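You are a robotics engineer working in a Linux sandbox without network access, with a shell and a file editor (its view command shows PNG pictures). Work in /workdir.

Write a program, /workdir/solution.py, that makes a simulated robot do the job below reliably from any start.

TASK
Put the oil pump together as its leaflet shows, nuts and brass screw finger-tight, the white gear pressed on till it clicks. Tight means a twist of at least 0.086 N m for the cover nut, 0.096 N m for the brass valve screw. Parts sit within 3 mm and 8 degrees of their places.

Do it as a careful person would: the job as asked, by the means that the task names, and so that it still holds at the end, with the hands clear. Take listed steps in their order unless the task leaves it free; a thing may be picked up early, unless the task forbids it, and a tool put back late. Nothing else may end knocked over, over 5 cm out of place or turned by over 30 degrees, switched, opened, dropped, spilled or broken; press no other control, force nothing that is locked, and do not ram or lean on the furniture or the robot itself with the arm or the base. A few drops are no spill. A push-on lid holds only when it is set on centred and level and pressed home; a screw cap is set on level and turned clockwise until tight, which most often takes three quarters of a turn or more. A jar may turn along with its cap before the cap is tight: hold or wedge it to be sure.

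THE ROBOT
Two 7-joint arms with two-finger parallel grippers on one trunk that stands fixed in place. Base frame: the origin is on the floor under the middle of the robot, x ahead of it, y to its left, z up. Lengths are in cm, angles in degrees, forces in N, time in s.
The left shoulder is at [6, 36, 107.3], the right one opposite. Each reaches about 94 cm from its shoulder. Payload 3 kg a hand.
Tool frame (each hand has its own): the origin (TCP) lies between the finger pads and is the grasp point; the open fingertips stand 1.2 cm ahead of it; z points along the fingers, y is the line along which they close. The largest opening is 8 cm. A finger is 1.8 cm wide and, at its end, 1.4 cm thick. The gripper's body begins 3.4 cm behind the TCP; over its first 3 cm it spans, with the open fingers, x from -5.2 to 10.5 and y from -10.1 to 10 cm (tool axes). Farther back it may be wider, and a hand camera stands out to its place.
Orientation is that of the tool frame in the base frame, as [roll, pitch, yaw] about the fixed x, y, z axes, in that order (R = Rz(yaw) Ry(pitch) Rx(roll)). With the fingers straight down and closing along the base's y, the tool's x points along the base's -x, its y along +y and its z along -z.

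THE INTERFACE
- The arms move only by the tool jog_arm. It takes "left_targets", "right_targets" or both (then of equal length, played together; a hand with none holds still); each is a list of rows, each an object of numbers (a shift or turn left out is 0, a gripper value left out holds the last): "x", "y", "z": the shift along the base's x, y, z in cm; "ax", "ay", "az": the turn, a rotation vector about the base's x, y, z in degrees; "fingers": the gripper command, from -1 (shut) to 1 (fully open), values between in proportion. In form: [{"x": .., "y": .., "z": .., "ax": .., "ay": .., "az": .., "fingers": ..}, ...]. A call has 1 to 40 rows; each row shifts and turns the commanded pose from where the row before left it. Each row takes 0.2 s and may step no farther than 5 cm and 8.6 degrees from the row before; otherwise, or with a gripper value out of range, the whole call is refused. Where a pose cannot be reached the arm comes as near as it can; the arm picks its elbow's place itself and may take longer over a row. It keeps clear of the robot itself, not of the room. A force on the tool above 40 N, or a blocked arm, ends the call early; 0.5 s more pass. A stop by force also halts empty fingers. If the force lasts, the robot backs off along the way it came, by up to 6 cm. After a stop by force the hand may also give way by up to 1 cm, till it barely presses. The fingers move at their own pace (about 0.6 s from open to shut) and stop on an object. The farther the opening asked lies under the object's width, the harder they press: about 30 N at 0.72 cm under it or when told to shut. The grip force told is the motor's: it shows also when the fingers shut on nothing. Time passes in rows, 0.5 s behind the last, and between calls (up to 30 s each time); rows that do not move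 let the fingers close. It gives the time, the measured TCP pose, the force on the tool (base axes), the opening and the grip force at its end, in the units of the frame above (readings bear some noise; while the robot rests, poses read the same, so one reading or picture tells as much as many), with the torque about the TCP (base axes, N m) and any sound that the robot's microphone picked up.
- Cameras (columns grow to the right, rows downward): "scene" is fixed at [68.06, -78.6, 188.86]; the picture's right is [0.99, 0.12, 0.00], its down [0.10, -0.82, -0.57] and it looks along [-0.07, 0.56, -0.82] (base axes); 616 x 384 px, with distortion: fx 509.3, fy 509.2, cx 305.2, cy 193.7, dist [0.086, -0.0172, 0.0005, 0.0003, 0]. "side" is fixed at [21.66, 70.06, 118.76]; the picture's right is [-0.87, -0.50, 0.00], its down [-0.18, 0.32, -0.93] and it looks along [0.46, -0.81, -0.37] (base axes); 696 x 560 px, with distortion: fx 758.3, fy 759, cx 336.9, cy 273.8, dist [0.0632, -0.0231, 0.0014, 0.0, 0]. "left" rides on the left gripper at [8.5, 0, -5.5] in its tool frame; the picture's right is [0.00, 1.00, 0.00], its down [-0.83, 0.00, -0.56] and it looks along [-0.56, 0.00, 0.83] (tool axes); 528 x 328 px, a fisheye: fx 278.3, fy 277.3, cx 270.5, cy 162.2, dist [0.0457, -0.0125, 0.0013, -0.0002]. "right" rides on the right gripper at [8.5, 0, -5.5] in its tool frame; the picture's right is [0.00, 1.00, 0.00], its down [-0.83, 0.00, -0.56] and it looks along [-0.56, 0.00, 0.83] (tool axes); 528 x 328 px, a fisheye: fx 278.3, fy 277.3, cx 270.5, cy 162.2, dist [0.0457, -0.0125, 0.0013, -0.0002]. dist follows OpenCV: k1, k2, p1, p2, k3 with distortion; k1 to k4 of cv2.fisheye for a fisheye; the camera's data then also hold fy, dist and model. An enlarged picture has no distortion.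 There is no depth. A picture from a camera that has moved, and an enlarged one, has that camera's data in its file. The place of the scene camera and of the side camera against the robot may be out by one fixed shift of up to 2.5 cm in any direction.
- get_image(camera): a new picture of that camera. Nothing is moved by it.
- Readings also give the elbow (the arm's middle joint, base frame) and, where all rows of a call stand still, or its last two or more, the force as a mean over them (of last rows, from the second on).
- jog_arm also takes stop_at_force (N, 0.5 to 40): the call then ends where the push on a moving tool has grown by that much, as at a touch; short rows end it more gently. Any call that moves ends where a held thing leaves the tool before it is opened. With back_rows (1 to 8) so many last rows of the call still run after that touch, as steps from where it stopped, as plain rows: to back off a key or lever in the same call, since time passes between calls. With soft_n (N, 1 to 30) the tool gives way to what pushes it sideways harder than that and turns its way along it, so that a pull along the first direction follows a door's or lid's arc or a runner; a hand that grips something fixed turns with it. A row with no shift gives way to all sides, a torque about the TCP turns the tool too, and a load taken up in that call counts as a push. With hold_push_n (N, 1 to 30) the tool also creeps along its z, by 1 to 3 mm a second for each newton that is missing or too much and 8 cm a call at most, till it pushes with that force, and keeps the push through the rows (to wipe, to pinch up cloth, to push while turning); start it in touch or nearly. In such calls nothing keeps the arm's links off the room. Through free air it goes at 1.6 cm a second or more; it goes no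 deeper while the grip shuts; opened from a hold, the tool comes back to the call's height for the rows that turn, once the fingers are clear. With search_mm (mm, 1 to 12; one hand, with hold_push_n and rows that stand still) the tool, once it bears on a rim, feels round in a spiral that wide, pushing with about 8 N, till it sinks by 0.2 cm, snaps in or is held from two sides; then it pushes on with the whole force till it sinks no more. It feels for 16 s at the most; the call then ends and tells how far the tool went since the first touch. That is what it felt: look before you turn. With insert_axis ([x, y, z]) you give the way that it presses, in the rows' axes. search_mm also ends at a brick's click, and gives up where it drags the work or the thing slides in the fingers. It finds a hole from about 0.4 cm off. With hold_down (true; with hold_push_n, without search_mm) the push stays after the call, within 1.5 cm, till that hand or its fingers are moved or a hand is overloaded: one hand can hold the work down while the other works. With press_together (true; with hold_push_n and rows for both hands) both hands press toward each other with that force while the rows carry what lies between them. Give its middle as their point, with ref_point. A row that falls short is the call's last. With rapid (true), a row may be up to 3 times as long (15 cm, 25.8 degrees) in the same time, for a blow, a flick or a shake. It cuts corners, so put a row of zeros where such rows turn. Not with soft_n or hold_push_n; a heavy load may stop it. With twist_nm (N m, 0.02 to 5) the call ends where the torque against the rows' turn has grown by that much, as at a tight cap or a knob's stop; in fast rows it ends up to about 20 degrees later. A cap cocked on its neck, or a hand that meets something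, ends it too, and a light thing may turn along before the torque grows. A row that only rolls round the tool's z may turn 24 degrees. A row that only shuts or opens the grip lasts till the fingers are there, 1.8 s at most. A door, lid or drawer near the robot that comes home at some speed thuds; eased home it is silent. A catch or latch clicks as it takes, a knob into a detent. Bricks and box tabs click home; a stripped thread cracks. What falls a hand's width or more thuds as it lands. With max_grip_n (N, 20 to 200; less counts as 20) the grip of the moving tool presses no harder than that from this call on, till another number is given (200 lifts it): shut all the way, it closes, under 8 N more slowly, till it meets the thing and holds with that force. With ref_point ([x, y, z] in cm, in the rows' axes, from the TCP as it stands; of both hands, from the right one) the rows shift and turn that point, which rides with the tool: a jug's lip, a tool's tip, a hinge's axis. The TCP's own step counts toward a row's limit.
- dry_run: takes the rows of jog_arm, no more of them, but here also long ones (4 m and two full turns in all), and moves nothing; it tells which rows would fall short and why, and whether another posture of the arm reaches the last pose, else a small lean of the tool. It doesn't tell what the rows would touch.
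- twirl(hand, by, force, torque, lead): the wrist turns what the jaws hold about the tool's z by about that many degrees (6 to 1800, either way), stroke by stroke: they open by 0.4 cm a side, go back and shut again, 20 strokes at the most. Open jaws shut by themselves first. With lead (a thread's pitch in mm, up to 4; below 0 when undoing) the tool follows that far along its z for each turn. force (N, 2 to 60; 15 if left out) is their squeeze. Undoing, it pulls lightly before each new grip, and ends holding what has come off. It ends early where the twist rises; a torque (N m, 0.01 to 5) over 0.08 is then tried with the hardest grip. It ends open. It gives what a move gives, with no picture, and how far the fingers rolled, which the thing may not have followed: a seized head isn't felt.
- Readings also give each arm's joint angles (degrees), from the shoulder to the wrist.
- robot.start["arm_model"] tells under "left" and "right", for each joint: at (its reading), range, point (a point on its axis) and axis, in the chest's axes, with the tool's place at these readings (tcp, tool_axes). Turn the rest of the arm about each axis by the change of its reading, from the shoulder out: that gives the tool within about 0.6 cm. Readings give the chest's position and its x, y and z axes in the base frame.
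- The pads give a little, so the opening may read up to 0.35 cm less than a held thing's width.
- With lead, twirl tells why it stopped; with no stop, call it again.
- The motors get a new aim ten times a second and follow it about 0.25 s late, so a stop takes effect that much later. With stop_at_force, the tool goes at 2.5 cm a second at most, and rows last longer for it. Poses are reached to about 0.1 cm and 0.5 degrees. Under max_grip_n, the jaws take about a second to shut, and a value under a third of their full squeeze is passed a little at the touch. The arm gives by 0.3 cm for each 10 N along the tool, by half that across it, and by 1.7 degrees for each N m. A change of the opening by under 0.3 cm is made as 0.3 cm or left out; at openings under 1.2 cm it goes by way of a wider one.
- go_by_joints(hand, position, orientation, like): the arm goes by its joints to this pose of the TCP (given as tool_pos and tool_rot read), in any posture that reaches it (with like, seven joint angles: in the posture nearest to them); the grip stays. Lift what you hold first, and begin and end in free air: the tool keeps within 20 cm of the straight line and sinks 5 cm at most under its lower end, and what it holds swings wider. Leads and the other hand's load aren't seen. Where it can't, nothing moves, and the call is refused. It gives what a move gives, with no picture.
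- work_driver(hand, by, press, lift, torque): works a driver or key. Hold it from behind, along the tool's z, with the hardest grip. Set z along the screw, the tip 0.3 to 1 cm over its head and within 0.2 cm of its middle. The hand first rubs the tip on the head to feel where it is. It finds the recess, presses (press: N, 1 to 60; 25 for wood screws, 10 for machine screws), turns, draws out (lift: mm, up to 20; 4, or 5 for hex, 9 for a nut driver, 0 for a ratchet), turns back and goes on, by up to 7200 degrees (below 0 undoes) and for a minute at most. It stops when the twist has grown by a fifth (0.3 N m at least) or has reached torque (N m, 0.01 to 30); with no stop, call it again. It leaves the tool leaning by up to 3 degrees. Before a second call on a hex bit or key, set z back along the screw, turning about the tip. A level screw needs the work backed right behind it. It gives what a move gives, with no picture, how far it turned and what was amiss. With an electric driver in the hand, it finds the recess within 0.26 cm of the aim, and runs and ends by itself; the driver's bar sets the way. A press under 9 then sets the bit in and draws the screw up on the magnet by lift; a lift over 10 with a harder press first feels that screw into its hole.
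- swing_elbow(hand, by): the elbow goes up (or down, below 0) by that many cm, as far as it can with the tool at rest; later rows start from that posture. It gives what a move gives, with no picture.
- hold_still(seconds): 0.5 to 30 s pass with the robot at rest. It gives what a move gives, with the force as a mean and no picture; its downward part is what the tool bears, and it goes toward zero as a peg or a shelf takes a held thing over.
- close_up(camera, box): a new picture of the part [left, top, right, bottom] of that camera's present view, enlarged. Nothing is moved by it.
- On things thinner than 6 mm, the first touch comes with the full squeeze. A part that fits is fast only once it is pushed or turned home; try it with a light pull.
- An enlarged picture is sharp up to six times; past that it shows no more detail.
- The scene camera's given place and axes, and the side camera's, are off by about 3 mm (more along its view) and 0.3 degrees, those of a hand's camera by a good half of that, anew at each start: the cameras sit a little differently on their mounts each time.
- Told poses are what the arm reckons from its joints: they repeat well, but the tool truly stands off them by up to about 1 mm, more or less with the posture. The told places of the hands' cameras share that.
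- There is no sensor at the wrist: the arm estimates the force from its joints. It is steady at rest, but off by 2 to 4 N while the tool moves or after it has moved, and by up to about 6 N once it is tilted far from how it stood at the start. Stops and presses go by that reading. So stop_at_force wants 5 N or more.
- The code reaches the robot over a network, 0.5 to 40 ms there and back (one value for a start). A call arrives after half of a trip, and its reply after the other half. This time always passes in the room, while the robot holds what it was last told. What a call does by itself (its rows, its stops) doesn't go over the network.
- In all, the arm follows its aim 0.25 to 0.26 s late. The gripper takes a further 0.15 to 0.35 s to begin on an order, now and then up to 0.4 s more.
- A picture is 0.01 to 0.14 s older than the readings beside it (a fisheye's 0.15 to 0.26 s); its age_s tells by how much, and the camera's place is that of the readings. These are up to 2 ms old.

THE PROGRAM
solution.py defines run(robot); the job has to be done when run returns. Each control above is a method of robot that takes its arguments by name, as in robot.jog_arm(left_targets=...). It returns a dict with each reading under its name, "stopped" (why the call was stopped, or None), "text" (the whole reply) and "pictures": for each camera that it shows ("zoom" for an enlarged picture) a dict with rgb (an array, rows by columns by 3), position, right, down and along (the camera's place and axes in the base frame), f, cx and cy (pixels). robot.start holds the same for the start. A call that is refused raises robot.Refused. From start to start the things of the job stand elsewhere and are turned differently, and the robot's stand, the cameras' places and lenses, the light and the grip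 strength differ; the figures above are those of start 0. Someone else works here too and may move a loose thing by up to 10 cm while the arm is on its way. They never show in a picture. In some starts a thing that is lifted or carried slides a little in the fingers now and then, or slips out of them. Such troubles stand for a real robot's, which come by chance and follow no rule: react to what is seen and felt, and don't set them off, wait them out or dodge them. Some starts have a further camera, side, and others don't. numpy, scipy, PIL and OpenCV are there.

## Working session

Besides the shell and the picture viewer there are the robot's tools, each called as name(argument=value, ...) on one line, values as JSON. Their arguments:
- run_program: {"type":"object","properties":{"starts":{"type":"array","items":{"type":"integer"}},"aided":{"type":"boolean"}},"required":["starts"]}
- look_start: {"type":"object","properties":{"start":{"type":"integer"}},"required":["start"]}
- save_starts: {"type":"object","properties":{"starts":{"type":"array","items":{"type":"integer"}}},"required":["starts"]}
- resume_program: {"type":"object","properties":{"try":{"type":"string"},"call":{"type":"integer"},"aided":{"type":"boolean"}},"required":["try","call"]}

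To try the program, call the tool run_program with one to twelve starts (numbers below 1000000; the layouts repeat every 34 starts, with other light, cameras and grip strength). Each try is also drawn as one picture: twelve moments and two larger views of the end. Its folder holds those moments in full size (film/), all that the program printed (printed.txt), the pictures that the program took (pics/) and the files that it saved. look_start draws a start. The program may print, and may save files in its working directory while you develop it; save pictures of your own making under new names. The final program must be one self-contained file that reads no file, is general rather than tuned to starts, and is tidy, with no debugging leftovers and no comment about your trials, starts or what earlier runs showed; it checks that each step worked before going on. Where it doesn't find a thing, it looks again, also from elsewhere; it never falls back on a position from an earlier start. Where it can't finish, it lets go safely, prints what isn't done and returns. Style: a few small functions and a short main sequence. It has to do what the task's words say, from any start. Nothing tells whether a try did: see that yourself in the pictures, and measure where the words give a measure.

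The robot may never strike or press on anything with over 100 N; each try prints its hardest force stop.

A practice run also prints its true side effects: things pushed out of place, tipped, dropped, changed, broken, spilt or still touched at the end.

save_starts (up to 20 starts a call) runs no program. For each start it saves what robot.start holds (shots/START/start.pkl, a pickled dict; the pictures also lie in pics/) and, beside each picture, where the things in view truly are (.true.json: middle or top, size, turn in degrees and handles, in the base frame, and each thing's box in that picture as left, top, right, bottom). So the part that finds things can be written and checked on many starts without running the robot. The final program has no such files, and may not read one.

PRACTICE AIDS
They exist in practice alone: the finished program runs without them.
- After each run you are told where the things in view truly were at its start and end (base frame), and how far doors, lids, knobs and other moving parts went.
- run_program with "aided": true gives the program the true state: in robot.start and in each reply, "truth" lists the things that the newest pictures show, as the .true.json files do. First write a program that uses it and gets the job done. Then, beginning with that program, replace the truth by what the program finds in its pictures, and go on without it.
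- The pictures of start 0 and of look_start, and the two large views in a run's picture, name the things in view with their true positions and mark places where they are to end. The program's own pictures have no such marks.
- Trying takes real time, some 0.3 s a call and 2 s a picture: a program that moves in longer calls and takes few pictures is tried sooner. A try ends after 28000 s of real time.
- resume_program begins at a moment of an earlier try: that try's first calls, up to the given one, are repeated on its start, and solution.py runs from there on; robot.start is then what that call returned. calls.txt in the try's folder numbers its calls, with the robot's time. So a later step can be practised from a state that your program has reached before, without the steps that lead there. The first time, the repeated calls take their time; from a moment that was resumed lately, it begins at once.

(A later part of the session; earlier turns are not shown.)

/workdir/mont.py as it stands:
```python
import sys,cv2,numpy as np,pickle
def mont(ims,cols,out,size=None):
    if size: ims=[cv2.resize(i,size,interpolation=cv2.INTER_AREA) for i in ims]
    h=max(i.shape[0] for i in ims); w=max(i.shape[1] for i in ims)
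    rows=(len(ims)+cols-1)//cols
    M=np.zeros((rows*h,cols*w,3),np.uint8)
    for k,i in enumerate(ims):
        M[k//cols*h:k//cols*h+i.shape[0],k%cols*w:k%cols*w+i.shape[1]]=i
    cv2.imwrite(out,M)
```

View /workdir/v/scene.png

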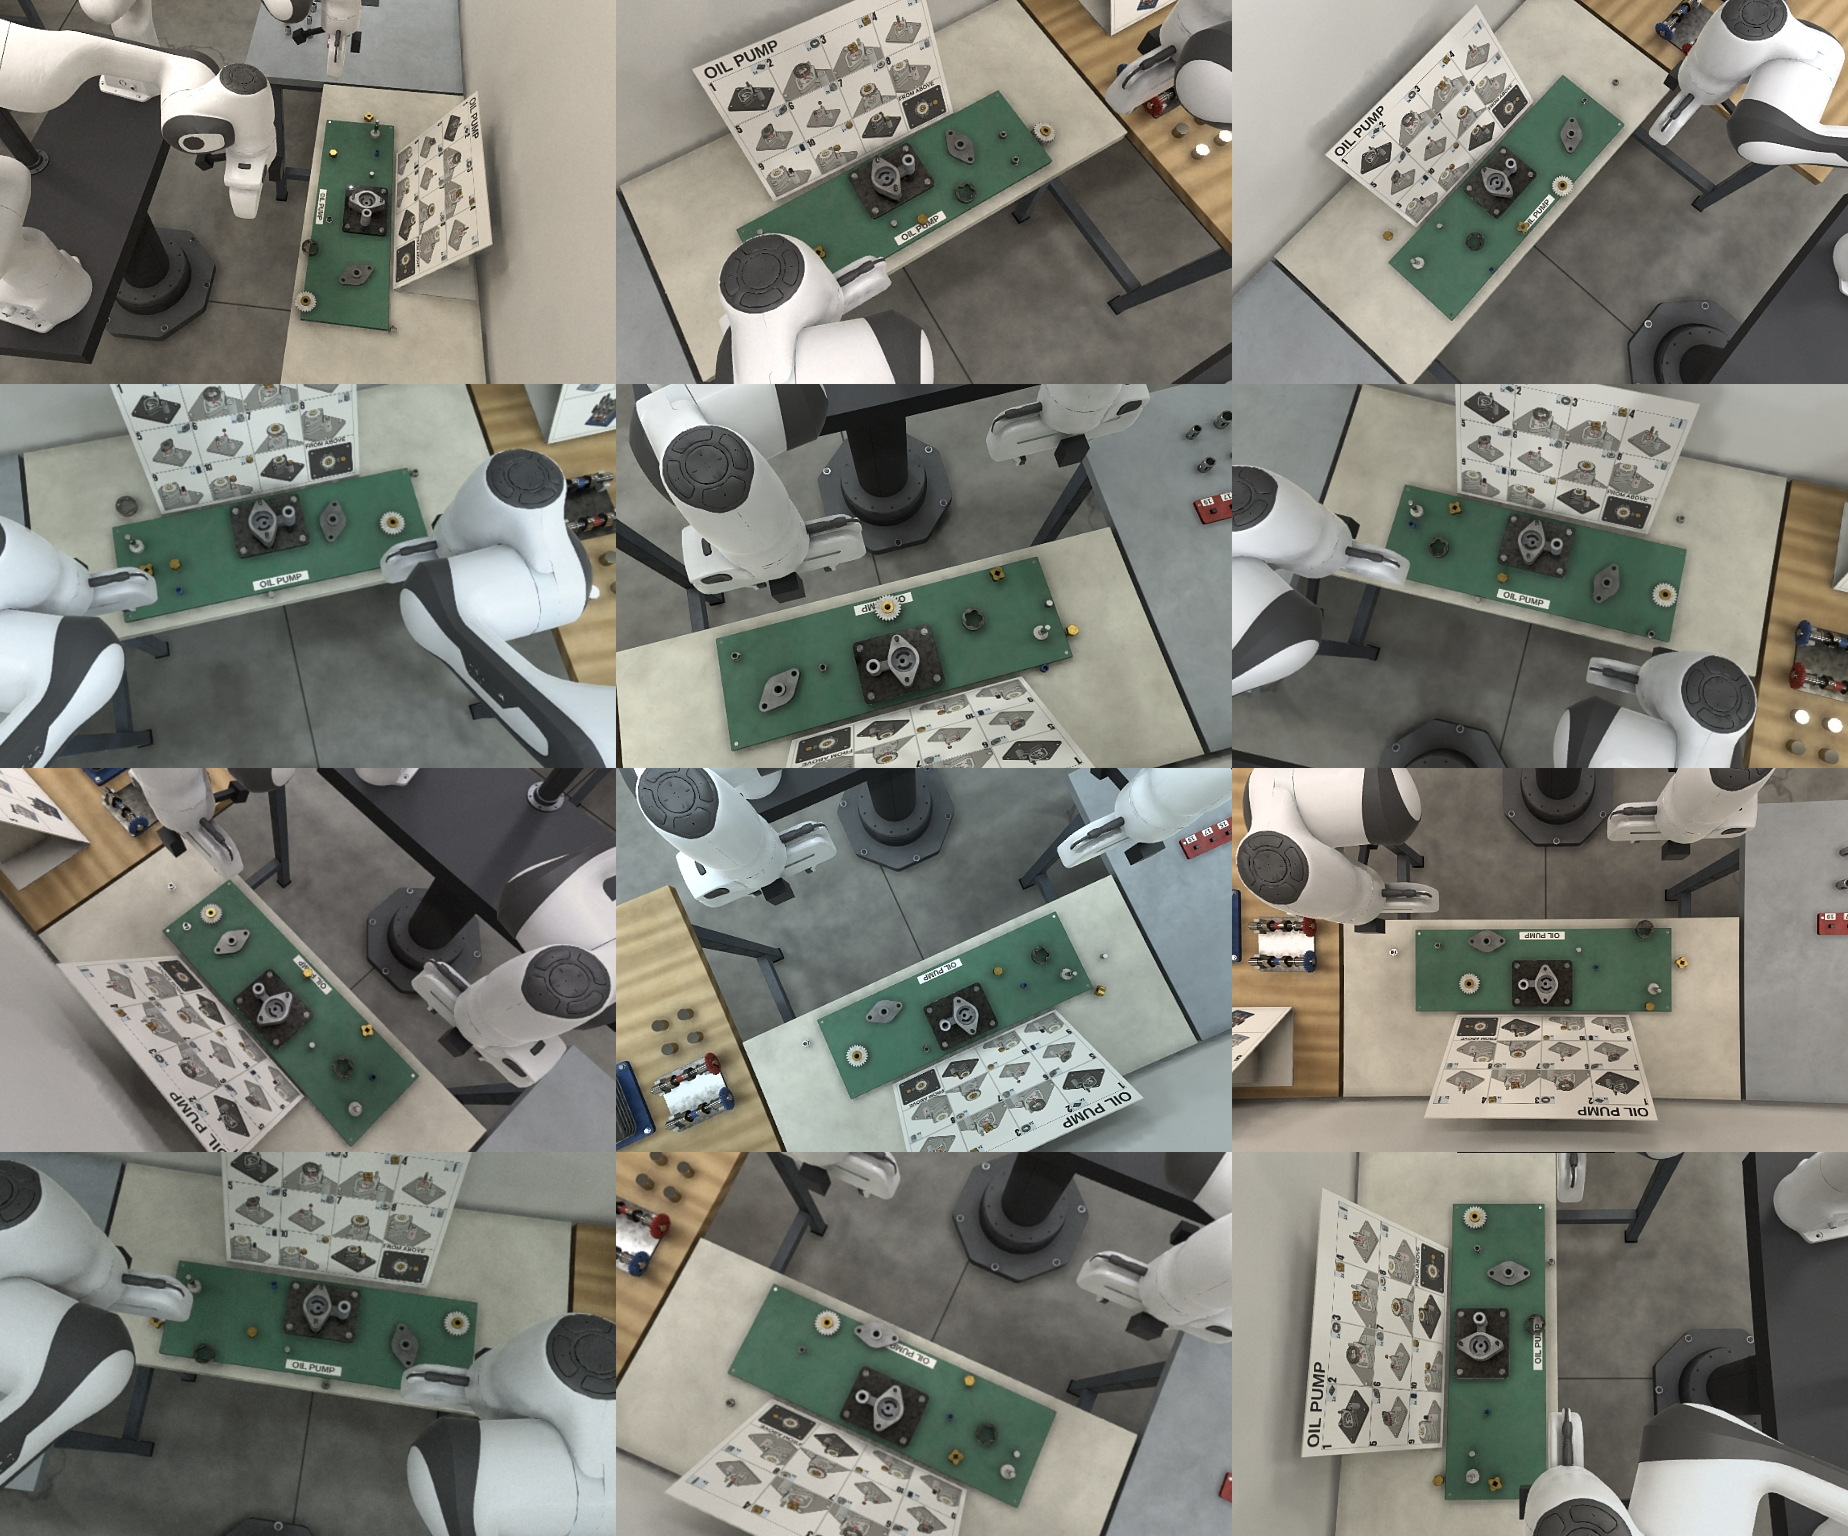

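```bash
cd /workdir; cat > base.py <<'E'
import numpy as np, cv2, pickle, time
from scipy.spatial.transform import Rotation as Rot

def tool_R(r, h):
    return Rot.from_euler('xyz', r[h+'_tool_rot'], degrees=True)
def down(yaw=0., lean=0.):
    """yaw 0: camera on robot's side; lean about tool y"""
    return Rot.from_euler('z', yaw, degrees=True)*Rot.from_euler('xyz',[180,0,180],degrees=True)*Rot.from_euler('y', lean, degrees=True)
class Arm:
    def __init__(s, robot, h):
        s.robot=robot; s.h=h; s.r=robot.start
    @property
    def p(s): return np.array(s.r[s.h+'_tool_pos'])
    @property
    def R(s): return tool_R(s.r,s.h)
    def jog(s, rows, **k):
        s.r=s.robot.jog_arm(**{s.h+'_targets':rows}, **k)
        return s.r
    def go(s, p, R=None, fingers=None, step=4., turn=8., **k):
        d=np.array(p,float)-s.p
        w=(R*s.R.inv()).as_rotvec(degrees=True) if R is not None else np.zeros(3)
        n=int(max(1,np.ceil(np.linalg.norm(d)/step),np.ceil(np.linalg.norm(w)/turn)))
        row=dict(zip(['x','y','z','ax','ay','az'],map(float,np.r_[d,w]/n)))
        if fingers is not None: row['fingers']=fingers
        return s.jog([row]*n, **k)
def project(pic, P):
    P=np.atleast_2d(P)-pic['position']
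    x,y,z=P@pic['right'],P@pic['down'],P@pic['along']
    f,fy=pic['f'],pic.get('fy',pic['f'])
    if pic.get('model')=='fisheye':
        r=np.hypot(x,y); th=np.arctan2(r,z); k=pic['dist']
        d=th*(1+k[0]*th**2+k[1]*th**4+k[2]*th**6+k[3]*th**8)/np.maximum(r,1e-9)
        u,v=x*d,y*d
    else:
        u,v=x/z,y/z
        if pic.get('dist') is not None and len(pic['dist'])==5:
            k1,k2,p1,p2,k3=pic['dist']; r2=u*u+v*v; s=1+k1*r2+k2*r2*r2+k3*r2**3
            u,v=u*s+2*p1*u*v+p2*(r2+2*u*u), v*s+p1*(r2+2*v*v)+2*p2*u*v
    return np.stack([f*u+pic['cx'],fy*v+pic['cy']],-1)
def save(pic,name):
    cv2.imwrite(name+'.png',pic['rgb'][:,:,::-1]); pickle.dump(pic,open(name+'.pkl','wb'))
E
cat base.py > solution.py; cat >> solution.py <<'E'
import os
def run(robot):
    print(os.getcwd(), os.listdir('.'))
    L=Arm(robot,'left'); R=Arm(robot,'right')
    r=R.go([45,-40,110],down()); print(r['text']); print(r.keys(), r['pictures'].keys())
    r=L.go([58,-5,100],down(0,-35)); print(r['text'])
    r=robot.get_image(camera='left'); print(r['text']); print(r.keys())
    pic=r['pictures']['left']; save(pic,'leaf')
    r=L.go([62,-5,95],down(0,-20)); print(r['text'])
    pic=robot.get_image(camera='left')['pictures']['left']; save(pic,'leaf2')
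    for i,(y) in enumerate([10,0,-10,-20]):
        for j,(x,z) in enumerate([(91.5,93),(88,85.5),(85,78)]):
            u=project(pic,[x,y+0.5,z])[0]
            w=60
            box=[max(0,int(u[0]-w)),max(0,int(u[1]-w*.8)),min(528,int(u[0]+w)),min(328,int(u[1]+w*.8))]
            try:
                r=robot.close_up(camera='left',box=box)
                save(r['pictures']['zoom'],f'lf_{j}_{i}')
            except Exception as e: print(e)
    print(r['text'], {k:v for k,v in r['pictures']['zoom'].items() if k!='rgb'}, r['pictures']['zoom']['rgb'].shape)
E
```

```text
(no output)
```

run_program(starts=[0], aided=true)

```text
start 0: the program ran to its end; ended at 5 s after 17 calls; force stops 0; side effects: none; picture: runs/003_start0/film.png
truly, at the start (base frame, cm): outer rotor middle [62.7, -18.0, 75.9], turned -109.0 degrees; inner rotor middle [74.9, 28.8, 74.7], turned -81.0 degrees; pump shaft middle [77.0, 21.5, 78.3], turned -90.0 degrees; pump cover middle [74.5, -23.8, 76.0], turned 123.0 degrees; relief plunger middle [76.7, 6.2, 76.1], turned -119.0 degrees; blue relief spring middle [77.8, 14.0, 76.1], turned 37.0 degrees; cover nut middle [66.6, -9.0, 75.7], turned 40.0 degrees; cover nut middle [83.7, -35.7, 74.8], turned 64.0 degrees; white drive gear middle [63.2, -32.1, 75.9], turned -116.0 degrees; brass valve screw middle [65.6, 12.1, 76.1], turned -55.0 degrees; oil pump body middle [75.7, -5.0, 78.2], turned -90.0 degrees; oil pump leaflet middle [93.1, -5.0, 87.3], turned -90.0 degrees
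truly, at the end (base frame, cm): outer rotor middle [62.7, -18.0, 75.9], turned -109.0 degrees; inner rotor middle [74.9, 28.8, 74.7], turned -81.0 degrees; pump shaft middle [77.0, 21.5, 78.3], turned -90.0 degrees; pump cover middle [74.5, -23.8, 76.0], turned 123.0 degrees; relief plunger middle [76.7, 6.2, 76.1], turned -119.0 degrees; blue relief spring middle [77.8, 14.0, 76.1], turned 37.0 degrees; cover nut middle [66.6, -9.0, 75.7], turned 40.0 degrees; cover nut middle [83.7, -35.7, 74.8], turned 64.0 degrees; white drive gear middle [63.2, -32.1, 75.9], turned -116.0 degrees; brass valve screw middle [65.6, 12.1, 76.1], turned -55.0 degrees; oil pump body middle [75.7, -5.0, 78.2], turned -90.0 degrees; oil pump leaflet middle [93.1, -5.0, 87.3], turned -90.0 degrees; bucket tappet middle [48.7, -62.5, 75.1], turned -90.0 degrees; bucket tappet middle [54.5, -62.5, 75.1], turned -90.0 degrees; red exhaust camshaft middle [61.8, -66.5, 77.4], turned -90.0 degrees
s z of: [180.0, -260.0]
chest position: [0.01, 0.02, 107.29]
chest axes: [[1.0, -0.0001, -0.0002], [0.0001, 1.0, -0.0001], [0.0002, 0.0001, 1.0]]
dict_keys(['stopped', 'text', 't', 'left_tool_pos', 'left_tool_rot', 'left_wrist_force', 'left_torque', 'left_gripper_width', 'left_gripper_force', 'left_joint angles', 'left_elbow', 'right_tool_pos', 'right_tool_rot', 'right_wrist_force', 'right_torque', 'right_gripper_width', 'right_gripper_force', 'right_joint angles', 'right_elbow', "right joints allow a turn about the tool's z of", 'chest position', 'chest axes', 'truth', 'pictures']) dict_keys([])
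t: 3.5
left_tool_pos: [57.93, -5.06, 100.08]
left_tool_rot: [179.7, 35.0, 179.8]
left_wrist_force: [0.3, 1.1, 0.0]
left_torque: [-0.1, 0.05, -0.13]
left_gripper_width: 8.0
left_gripper_force: 0.1
left_joint angles: [36.6, 15.6, 3.6, 116.0, -50.5, 29.9, 80.3]
left_elbow: [18.88, 25.8, 135.51]
right_tool_pos: [44.97, -39.98, 109.94]
right_tool_rot: [-179.9, 0.0, -180.0]
right_wrist_force: [-0.2, 1.5, -0.3]
right_torque: [-0.22, -0.13, 0.02]
right_gripper_width: 8.0
right_gripper_force: 0.0
right_joint angles: [2.6, -29.1, -7.6, 143.2, -4.1, 65.7, -2.4]
right_elbow: [-2.19, -37.49, 138.91]
left joints allow a turn about the tool's z of: [290.0, -40.0]
chest position: [0.0, 0.03, 107.29]
chest axes: [[1.0, 0.0, 0.0], [0.0, 1.0, -0.0002], [0.0, 0.0002, 1.0]]
taken
dict_keys(['stopped', 'text', 'taken', 'truth', 'pictures'])
t: 4.6
left_tool_pos: [62.09, -4.95, 94.88]
left_tool_rot: [-179.8, 19.9, 179.9]
left_wrist_force: [-0.2, -0.5, 1.1]
left_torque: [0.08, 0.07, -0.02]
left_gripper_width: 8.0
left_gripper_force: 0.0
left_joint angles: [28.1, 26.8, 10.3, 104.8, -28.6, 35.7, 58.0]
left_elbow: [24.29, 24.6, 131.8]
right_tool_pos: [45.05, -40.02, 109.97]
right_tool_rot: [-180.0, 0.0, -180.0]
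right_wrist_force: [0.2, 0.6, -0.2]
right_torque: [-0.14, -0.06, -0.04]
right_gripper_width: 8.0
right_gripper_force: 0.0
right_joint angles: [2.6, -29.1, -7.6, 143.1, -4.1, 65.8, -2.4]
right_elbow: [-2.11, -37.5, 138.91]
left joints allow a turn about the tool's z of: [280.0, -110.0]
chest position: [0.03, 0.01, 107.29]
chest axes: [[1.0, 0.0, -0.0003], [0.0, 1.0, 0.0], [0.0003, 0.0, 1.0]]
3.73 times; it has an f, cx and cy of its own {'position': array([52.21, -4.93, 97.19]), 'right': array([ 0.0051,  1.    , -0.0042]), 'down': array([5.847e-01, 5.000e-04, 8.112e-01]), 'along': array([ 0.8112, -0.0066, -0.5847]), 'f': 1036.7, 'cx': 683.7, 'cy': 157.3, 'age_s': 0.193} (528, 528, 3)
```

```bash
cd /workdir; ls -R runs/003_start0 | head -100; cat runs/003_start0/printed.txt | head -30; cat runs/003_start0/calls.txt
```

```text
runs/003_start0:
calls.txt
film
film.png
leaf.pkl
leaf.png
leaf2.pkl
leaf2.png
lf_0_0.pkl
lf_0_0.png
lf_0_1.pkl
lf_0_1.png
lf_0_2.pkl
lf_0_2.png
lf_0_3.pkl
lf_0_3.png
lf_1_0.pkl
lf_1_0.png
lf_1_1.pkl
lf_1_1.png
lf_1_2.pkl
lf_1_2.png
lf_1_3.pkl
lf_1_3.png
lf_2_0.pkl
lf_2_0.png
lf_2_1.pkl
lf_2_1.png
lf_2_2.pkl
lf_2_2.png
lf_2_3.pkl
lf_2_3.png
pics
printed.txt
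solution.py

runs/003_start0/film:
00_0s.png
01_0s.png
02_0s.png
03_5s.png
04_5s.png
05_5s.png
06_5s.png
07_5s.png
08_5s.png
09_5s.png
10_5s.png
11_5s.png

runs/003_start0/pics:
000_left.json
000_left.png
000_right.json
000_right.png
000_scene.json
000_scene.png
000_side.json
000_side.png
003_left.json
003_left.png
005_left.json
005_left.png
006_zoom.json
006_zoom.png
007_zoom.json
007_zoom.png
008_zoom.json
008_zoom.png
009_zoom.json
009_zoom.png
010_zoom.json
010_zoom.png
012_zoom.json
012_zoom.png
013_zoom.json
013_zoom.png
014_zoom.json
014_zoom.png
015_zoom.json
015_zoom.png
016_zoom.json
016_zoom.png
017_zoom.json
017_zoom.png
018_zoom.json
018_zoom.png
/workdir/runs/003_start0 ['.link', 'solution.py', 'printed.txt', 'pics']
t: 1.6
left_tool_pos: [64.52, 20.13, 102.26]
left_tool_rot: [179.9, 0.0, 179.9]
left_wrist_force: [0.9, 0.3, -0.2]
left_torque: [-0.11, 0.04, 0.0]
left_gripper_width: 8.0
left_gripper_force: 0.1
left_joint angles: [10.3, 12.6, 5.2, 109.5, -1.4, 58.0, 16.0]
left_elbow: [20.51, 32.59, 136.4]
right_tool_pos: [44.95, -40.02, 109.91]
right_tool_rot: [179.8, 0.1, -179.9]
right_wrist_force: [0.2, 1.9, -1.1]
right_torque: [-0.23, 0.01, 0.0]
right_gripper_width: 8.0
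right_gripper_force: 0.1
right_joint angles: [2.6, -29.2, -7.7, 143.3, -3.9, 65.6, -2.6]
right_elbow: [-2.19, -37.49, 138.91]
right joints allow a turn about the tool's z of: [180.0, -260.0]
chest position: [0.01, 0.02, 107.29]
chest axes: [[1.0, -0.0001, -0.0002], [0.0001, 1.0, -0.0001], [0.0002, 0.0001, 1.0]]
dict_keys(['stopped', 'text', 't', 'left_tool_pos', 'left_tool_rot', 'left_wrist_force', 'left_torque', 'left_gripper_width', 'left_gripper_force', 'left_joint angles', 'left_elbow', 'right_tool_pos', 'right_tool_rot', 'right_wrist_force', 'right_torque', 'right_gripper_width', 'right_gripper_force', 'right_joint angles', 'right_elbow', "right joints allow a turn about the tool's z of", 'chest position', 'chest axes', 'truth', 'pictures']) dict_keys([])
t: 3.5
left_tool_pos: [57.93, -5.06, 100.08]
left_tool_rot: [179.7, 35.0, 179.8]
left_wrist_force: [0.3, 1.1, 0.0]
left_torque: [-0.1, 0.05, -0.13]
left_gripper_width: 8.0
left_gripper_force: 0.1
left_joint angles: [36.6, 15.6, 3.6, 116.0, -50.5, 29.9, 80.3]
1 1.6 s jog_arm
2 3.5 s jog_arm
3 3.5 s get_image
4 4.6 s jog_arm
5 4.7 s get_image
6 4.7 s close_up
7 4.8 s close_up
8 4.9 s close_up
9 4.9 s close_up
10 5.0 s close_up
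11 5.1 s close_up
12 5.1 s close_up
13 5.2 s close_up
14 5.3 s close_up
15 5.3 s close_up
16 5.4 s close_up
17 5.5 s close_up
```

```bash
cd /workdir; python3 -c "
from mont import *
import glob
d='runs/003_start0/'
mont([cv2.imread(d+'lf_%d_%d.png'%(j,i)) for j in range(3) for i in range(4)],4,'v/a.png')
mont([cv2.resize(cv2.imread(d+n),None,fx=2,fy=2) for n in ['leaf.png','leaf2.png']],2,'v/b.png')
"
```

```text
(no output)
```

View /workdir/v/a.png

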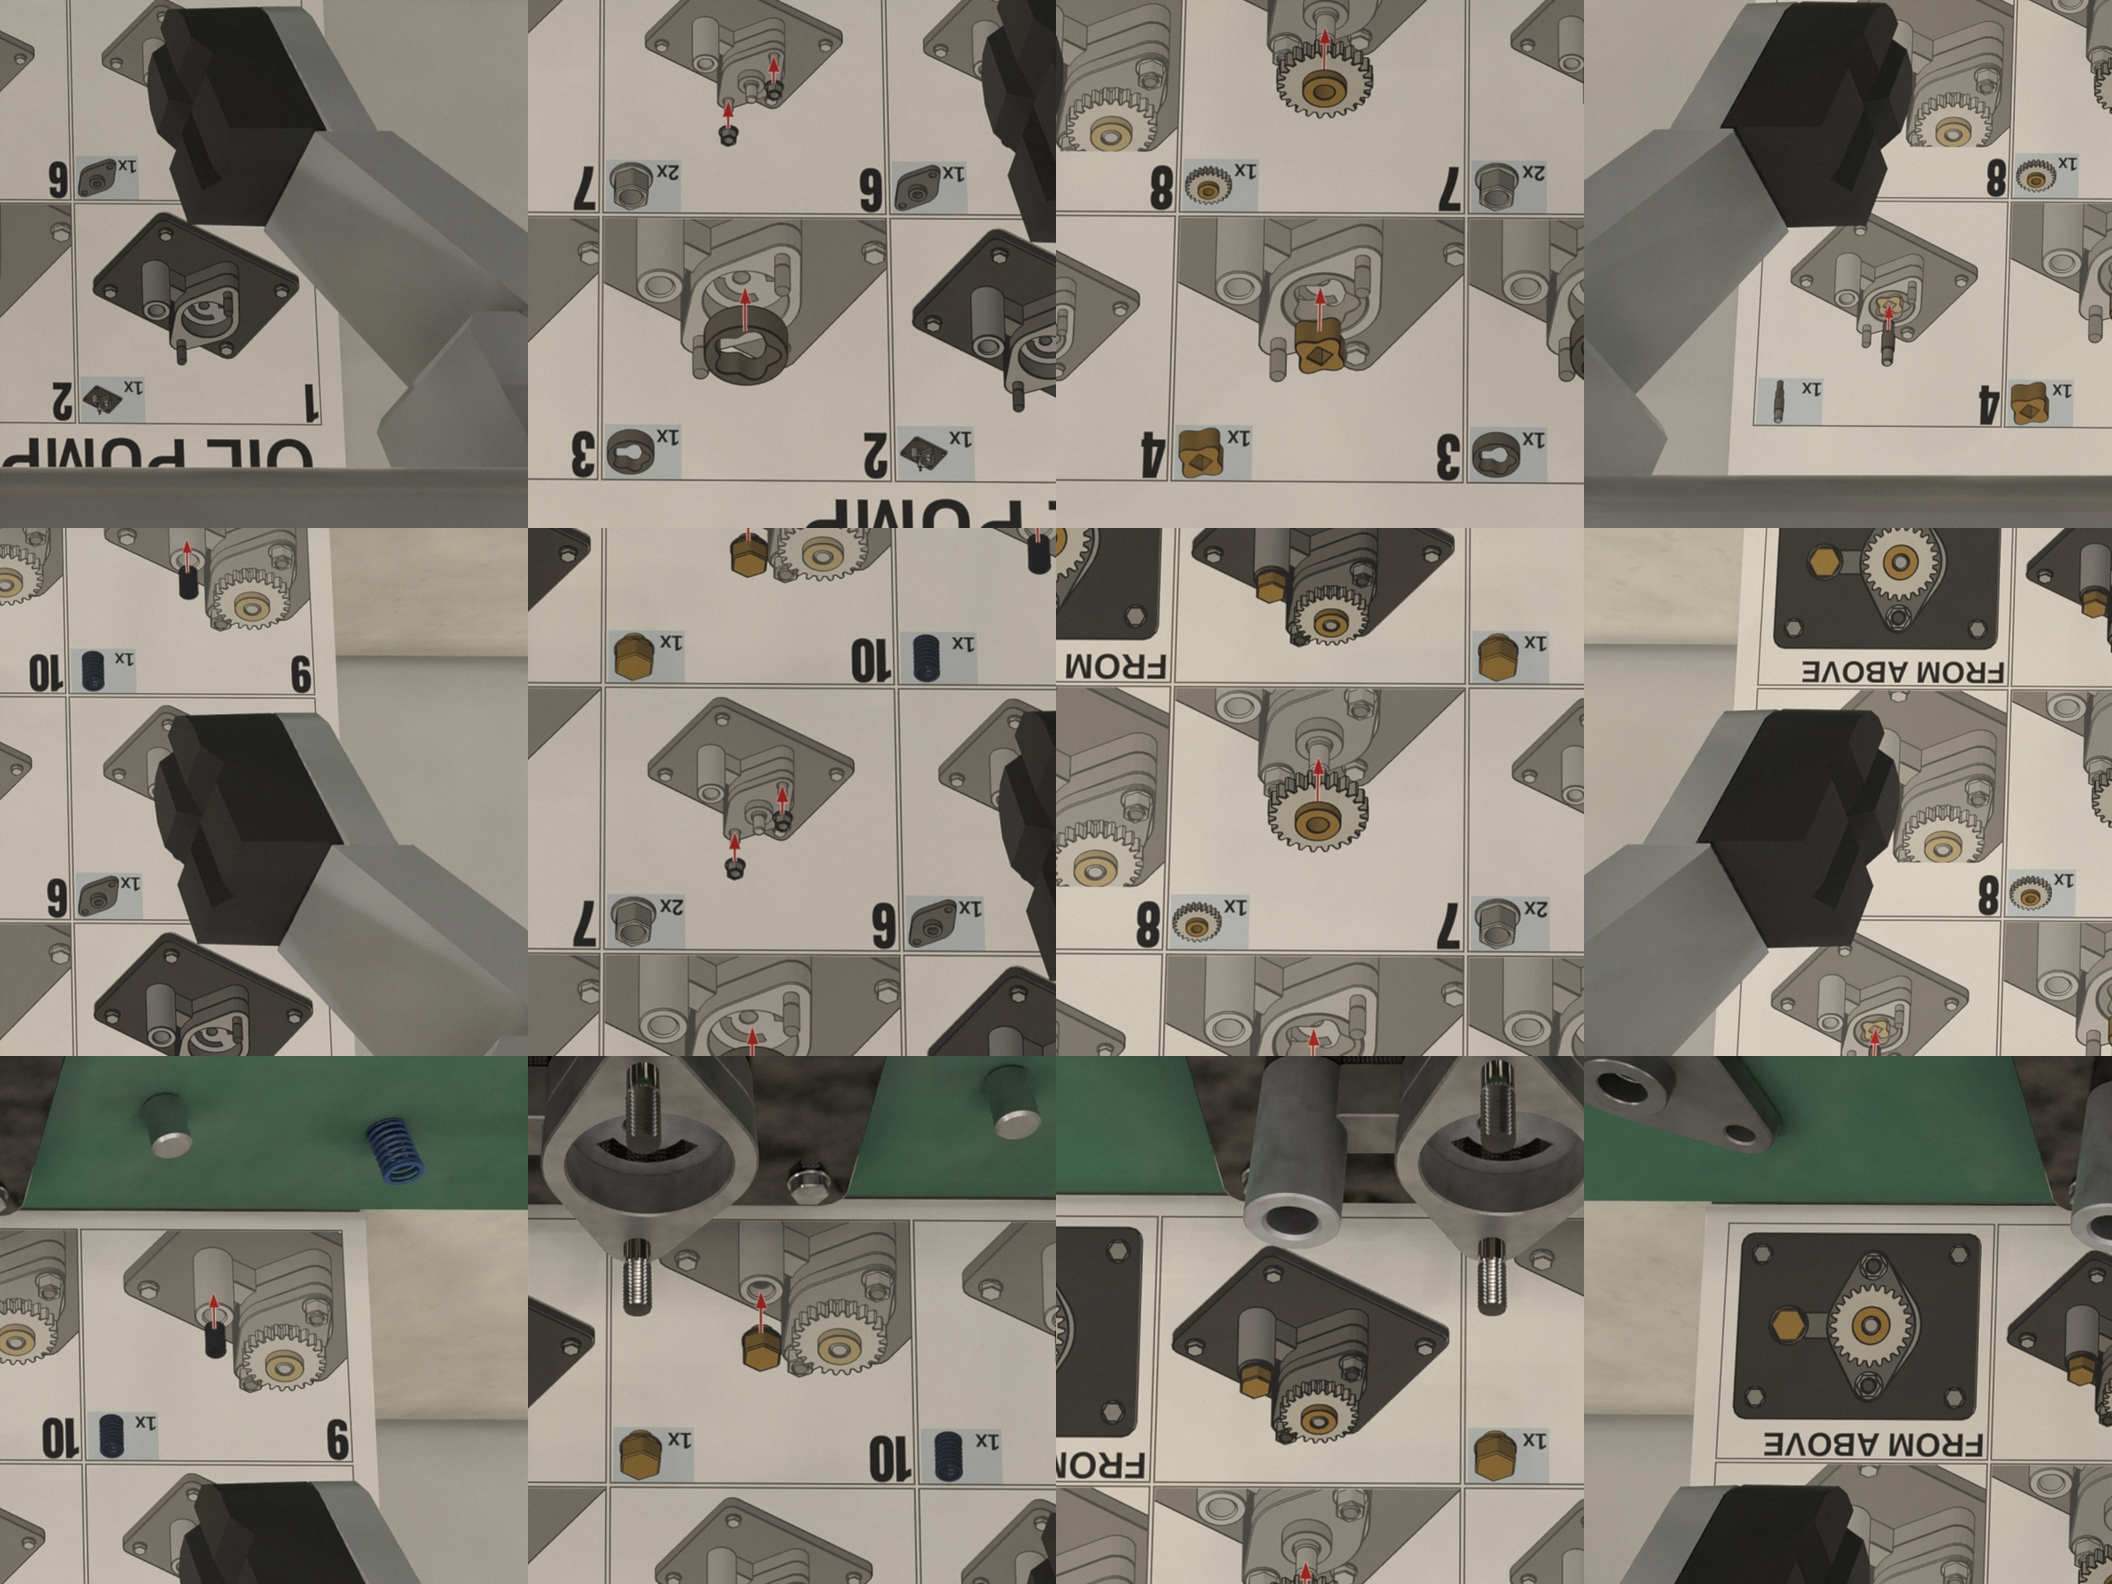

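View /workdir/v/b.png

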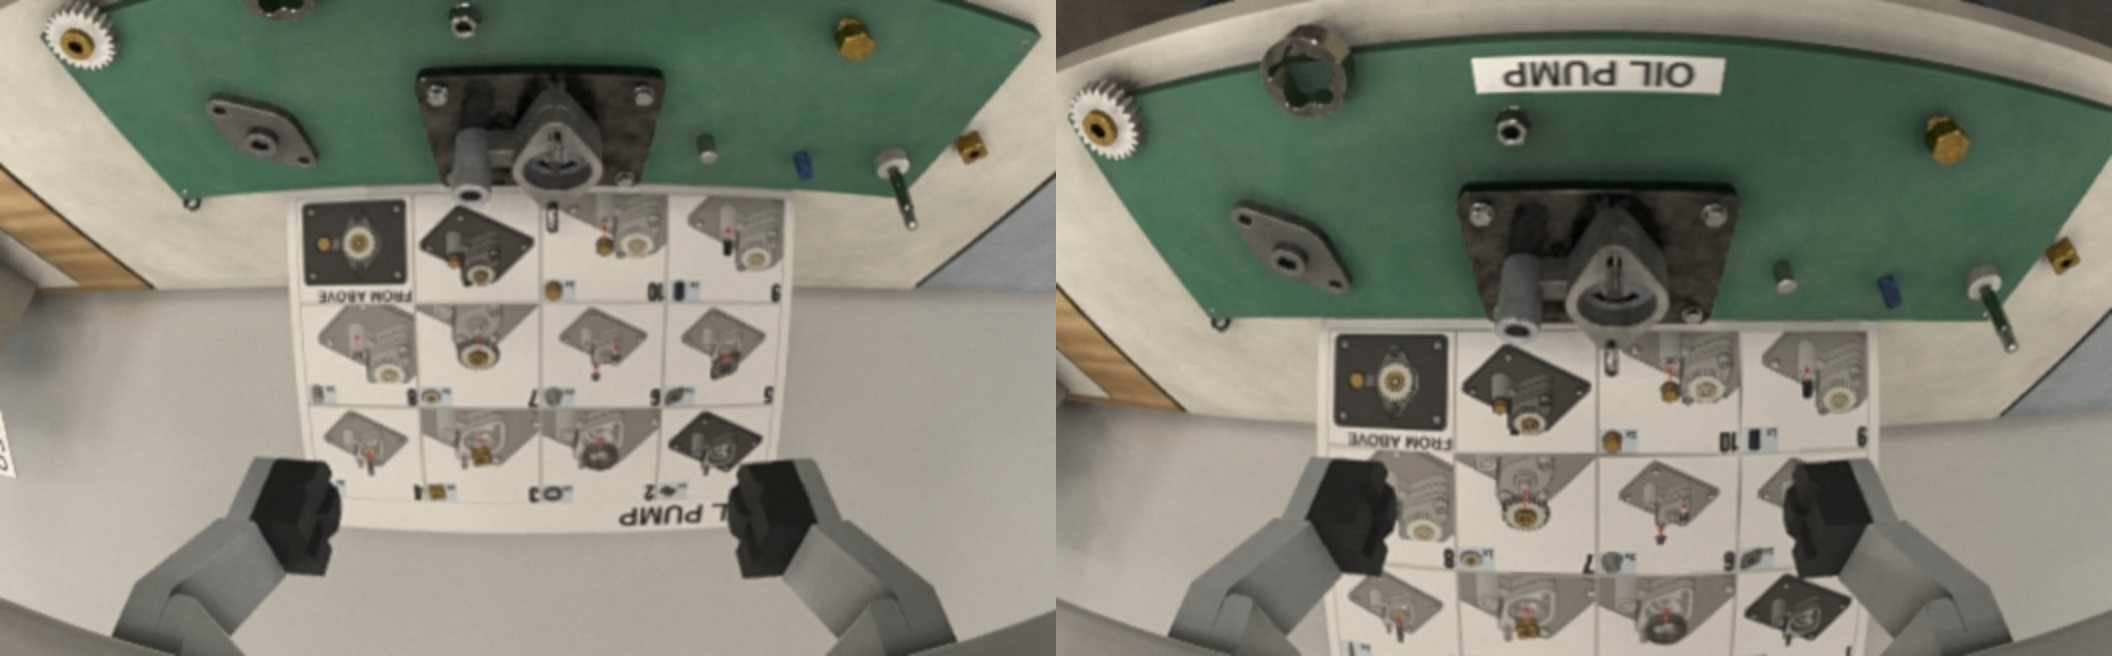

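```bash
cd /workdir; cat >> base.py <<'E'
CAM=np.array([8.5,0,-5.5]); LOOK=np.array([-0.5618,0,0.8273])
def view_pose(P,dist,yaw,lean):
    R=down(yaw,lean)
    return np.array(P)-R.apply(CAM+LOOK*dist),R
def zoom(robot,h,P,half,name=None,pic=None):
    if pic is None: pic=robot.get_image(camera=h)['pictures'][h]
    u=project(pic,P)[0]; d=np.linalg.norm(np.array(P)-pic['position'])
    w=max(20,pic['f']*half/d)
    box=[max(0,int(u[0]-w)),max(0,int(u[1]-w)),min(528,int(u[0]+w)),min(328,int(u[1]+w))]
    r=robot.close_up(camera=h,box=box)
    z=r['pictures']['zoom']; z['truth']=r.get('truth')
    if name: save(z,name)
    return z
E
cat base.py > solution.py; cat >> solution.py <<'E'
def run(robot):
    L=Arm(robot,'left'); R=Arm(robot,'right')
    r=R.go([45,-45,110],down()); L.r=r
    T={}
    for t in robot.start['truth']['things'] if isinstance(robot.start['truth'],dict) else robot.start['truth']:
        T.setdefault(t['name'],[]).append(t)
    def shots(A,nm,P,half,views):
        for i,(dist,yaw,lean) in enumerate(views):
            p,Q=view_pose(P,dist,yaw,lean)
            r=A.go(p,Q)
            print(nm,i,p.round(1),r['stopped'],A.p)
            zoom(robot,A.h,P,half,f'{nm}_{i}')
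    L.go([62,0,98],down())
    shots(L,'body',[75.7,-3,80],5.5,[(18,0,34),(18,0,15),(18,0,0),(20,60,0),(20,-60,0),(20,0,-30)])
    shots(L,'pocket',[75.7,-3.5,79],2.6,[(17,0,34),(17,40,10),(17,-40,10)])
    shots(L,'valve',[75.7,-8.3,80],1.5,[(17,0,34),(17,0,15)])
    V=[(16,0,34),(16,0,0),(18,0,-30)]
    for nm,k,half in [('relief plunger','pl',1.4),('blue relief spring','sp',1.4),('brass valve screw','bs',1.6),('inner rotor','ir',1.8)]:
        shots(L,k,T[nm][0]['centre'],half,V)
    shots(L,'sh',[77,21.5,78.3],3.5,[(19,0,34),(19,0,0),(19,0,-35),(19,40,-35)])
    shots(L,'sht',[77,21.5,80.5],1.5,[(16,0,34),(16,0,0),(16,0,-35)])
    shots(L,'shb',[77,21.5,76.7],1.5,[(18,0,-35),(18,40,-35)])
    r=L.go([50,35,105],down()); R.r=r
    R.go([60,-22,98],down())
    for nm,k,half in [('outer rotor','or',2.5),('cover nut','n',1.3),('white drive gear','g',2.9),('pump cover','cv',5)]:
        for j,t in enumerate(T[nm]):
            shots(R,k+str(j),t['centre'],half,V)
E
```

```text
(no output)
```

run_program(starts=[0], aided=true)

```text
start 0: the program ran to its end; ended at 97 s after 145 calls; force stops 0; side effects: none; picture: runs/004_start0/film.png
truly, at the start (base frame, cm): outer rotor middle [62.7, -18.0, 75.9], turned -109.0 degrees; inner rotor middle [74.9, 28.8, 74.7], turned -81.0 degrees; pump shaft middle [77.0, 21.5, 78.3], turned -90.0 degrees; pump cover middle [74.5, -23.8, 76.0], turned 123.0 degrees; relief plunger middle [76.7, 6.2, 76.1], turned -119.0 degrees; blue relief spring middle [77.8, 14.0, 76.1], turned 37.0 degrees; cover nut middle [66.6, -9.0, 75.7], turned 40.0 degrees; cover nut middle [83.7, -35.7, 74.8], turned 64.0 degrees; white drive gear middle [63.2, -32.1, 75.9], turned -116.0 degrees; brass valve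 screw middle [65.6, 12.1, 76.1], turned -55.0 degrees; oil pump body middle [75.7, -5.0, 78.2], turned -90.0 degrees; oil pump leaflet middle [93.1, -5.0, 87.3], turned -90.0 degrees
truly, at the end (base frame, cm): outer rotor middle [62.7, -18.0, 75.9], turned -109.0 degrees; inner rotor middle [74.9, 28.8, 74.7], turned -81.0 degrees; pump shaft middle [77.3, 21.6, 78.3], turned -90.0 degrees; pump cover middle [71.8, -18.8, 76.0], turned 115.0 degrees; relief plunger middle [76.7, 6.2, 76.1], turned -119.0 degrees; blue relief spring middle [77.8, 14.0, 76.1], turned 37.0 degrees; cover nut middle [66.6, -9.0, 75.7], turned 40.0 degrees; cover nut middle [83.7, -35.7, 74.8], turned 64.0 degrees; white drive gear middle [63.2, -32.1, 75.9], turned -116.0 degrees; brass valve screw middle [65.6, 12.1, 76.1], turned -55.0 degrees; oil pump body middle [75.7, -5.0, 78.2], turned -90.0 degrees; oil pump leaflet middle [93.1, -5.0, 87.3], turned -90.0 degrees; bucket tappet middle [54.5, -62.5, 75.1], turned -90.0 degrees; blue inlet camshaft middle [70.2, -66.5, 77.4], turned -90.0 degrees; red exhaust camshaft middle [61.8, -66.5, 77.4], turned -90.0 degrees; bucket tappet middle [48.7, -62.5, 75.1], turned -90.0 degrees
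body 0 [79.6 -3.  88.7] None [70.68 -1.39 93.25]
body 1 [76.6 -3.  89.5] None [70.8  -1.39 93.25]
body 2 [74.1 -3.  89.4] None [74.   -2.93 89.38]
body 3 [74.3 -5.4 91. ] None [74.37 -5.39 91.01]
body 4 [74.3 -0.6 91. ] None [74.35 -0.64 91.1 ]
body 5 [67.8 -3.  88.2] None [67.85 -2.89 88.16]
pocket 0 [79.6 -3.5 86.7] None [74.41 -3.25 87.37]
pocket 1 [76.  -3.2 87.6] None [74.44 -3.26 87.38]
pocket 2 [76.  -3.8 87.6] None [74.4  -3.14 87.39]
valve 0 [79.6 -8.3 87.7] None [74.41 -3.14 87.41]
valve 1 [76.9 -8.3 88.5] None [74.41 -3.14 87.41]
pl 0 [80.6  6.2 82.8] None [74.42 -3.02 87.34]
pl 1 [76.2  6.2 83.8] None [76.12  6.15 83.89]
pl 2 [70.6  6.2 83.4] None [70.66  6.23 83.35]
sp 0 [81.7 14.  82.8] None [77.95 11.41 82.95]
sp 1 [77.3 14.  83.8] None [77.33 13.95 83.82]
sp 2 [71.7 14.  83.4] None [71.73 14.02 83.49]
bs 0 [69.5 12.1 82.8] None [69.47 12.14 82.74]
bs 1 [65.1 12.1 83.8] None [65.12 12.03 83.84]
bs 2 [59.5 12.1 83.4] None [59.49 12.08 83.41]
ir 0 [78.8 28.8 81.4] None [76.23 26.8  81.64]
ir 1 [74.4 28.8 82.4] None [74.4  28.81 82.58]
ir 2 [68.8 28.8 82. ] None [68.78 28.82 81.96]
sh 0 [80.9 21.5 88. ] None [78.12 23.17 86.66]
sh 1 [74.8 21.5 88.5] None [74.8  21.49 88.42]
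sh 2 [69.4 21.5 85.4] None [69.33 21.48 85.48]
sh 3 [71.1 16.6 85.4] None [71.13 16.56 85.43]
sht 0 [80.9 21.5 87.2] None [78.41 20.29 86.78]
sht 1 [76.5 21.5 88.2] None [76.47 21.44 88.23]
sht 2 [72.2 21.5 86.6] None [72.23 21.51 86.61]
shb 0 [70.3 21.5 83.5] None [70.21 21.48 83.54]
shb 1 [71.9 17.2 83.5] None [71.88 17.24 83.4 ]
or0 0 [ 66.6 -18.   82.6] None [ 66.55 -17.98  82.61]
or0 1 [ 62.2 -18.   83.6] None [ 62.18 -18.06  83.62]
or0 2 [ 56.6 -18.   83.2] None [ 56.62 -18.07  83.17]
n0 0 [70.5 -9.  82.4] None [70.   -9.22 82.4 ]
n0 1 [66.1 -9.  83.4] None [66.1  -9.03 83.43]
n0 2 [60.5 -9.  83. ] None [60.47 -8.93 83.12]
n1 0 [ 87.6 -35.7  81.5] None [ 80.06 -28.38  81.87]
n1 1 [ 83.2 -35.7  82.5] None [ 83.14 -35.71  82.46]
n1 2 [ 77.6 -35.7  82.1] None [ 77.75 -35.59  82.32]
g0 0 [ 67.1 -32.1  82.6] None [ 67.04 -32.23  82.5 ]
g0 1 [ 62.7 -32.1  83.6] None [ 62.7  -32.06  83.74]
g0 2 [ 57.1 -32.1  83.2] None [ 57.1  -32.09  83.22]
cv0 0 [ 78.4 -23.8  82.7] None [ 75.7  -24.88  82.68]
cv0 1 [ 74.  -23.8  83.7] None [ 74.13 -23.77  83.77]
cv0 2 [ 68.4 -23.8  83.3] None [ 68.37 -23.81  83.27]
```

```bash
cd /workdir; cat > m.py <<'E'
import sys,glob
from mont import *
# usage: m.py out cols dir pat1 pat2...
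out,cols,d=sys.argv[1],int(sys.argv[2]),sys.argv[3]
fs=[]
for p in sys.argv[4:]: fs+=sorted(glob.glob(f'{d}/{p}.png'))
ims=[]
for f in fs:
    i=cv2.imread(f); cv2.putText(i,f.split('/')[-1][:-4],(4,16),0,.55,(0,255,255),1); ims.append(i)
import os
sz=os.environ.get('SZ')
mont(ims,cols,'v/'+out+'.png',(int(sz),int(sz)) if sz else None)
E
python3 m.py a 4 runs/004_start0 'body_[2-5]' 'pocket_[12]' 'valve_0' 'sh_3'; python3 m.py b 4 runs/004_start0 'pl_[12]' 'sp_[12]' 'bs_*' 'ir_*' 'sh_[12]';
```

```text
(no output)
```

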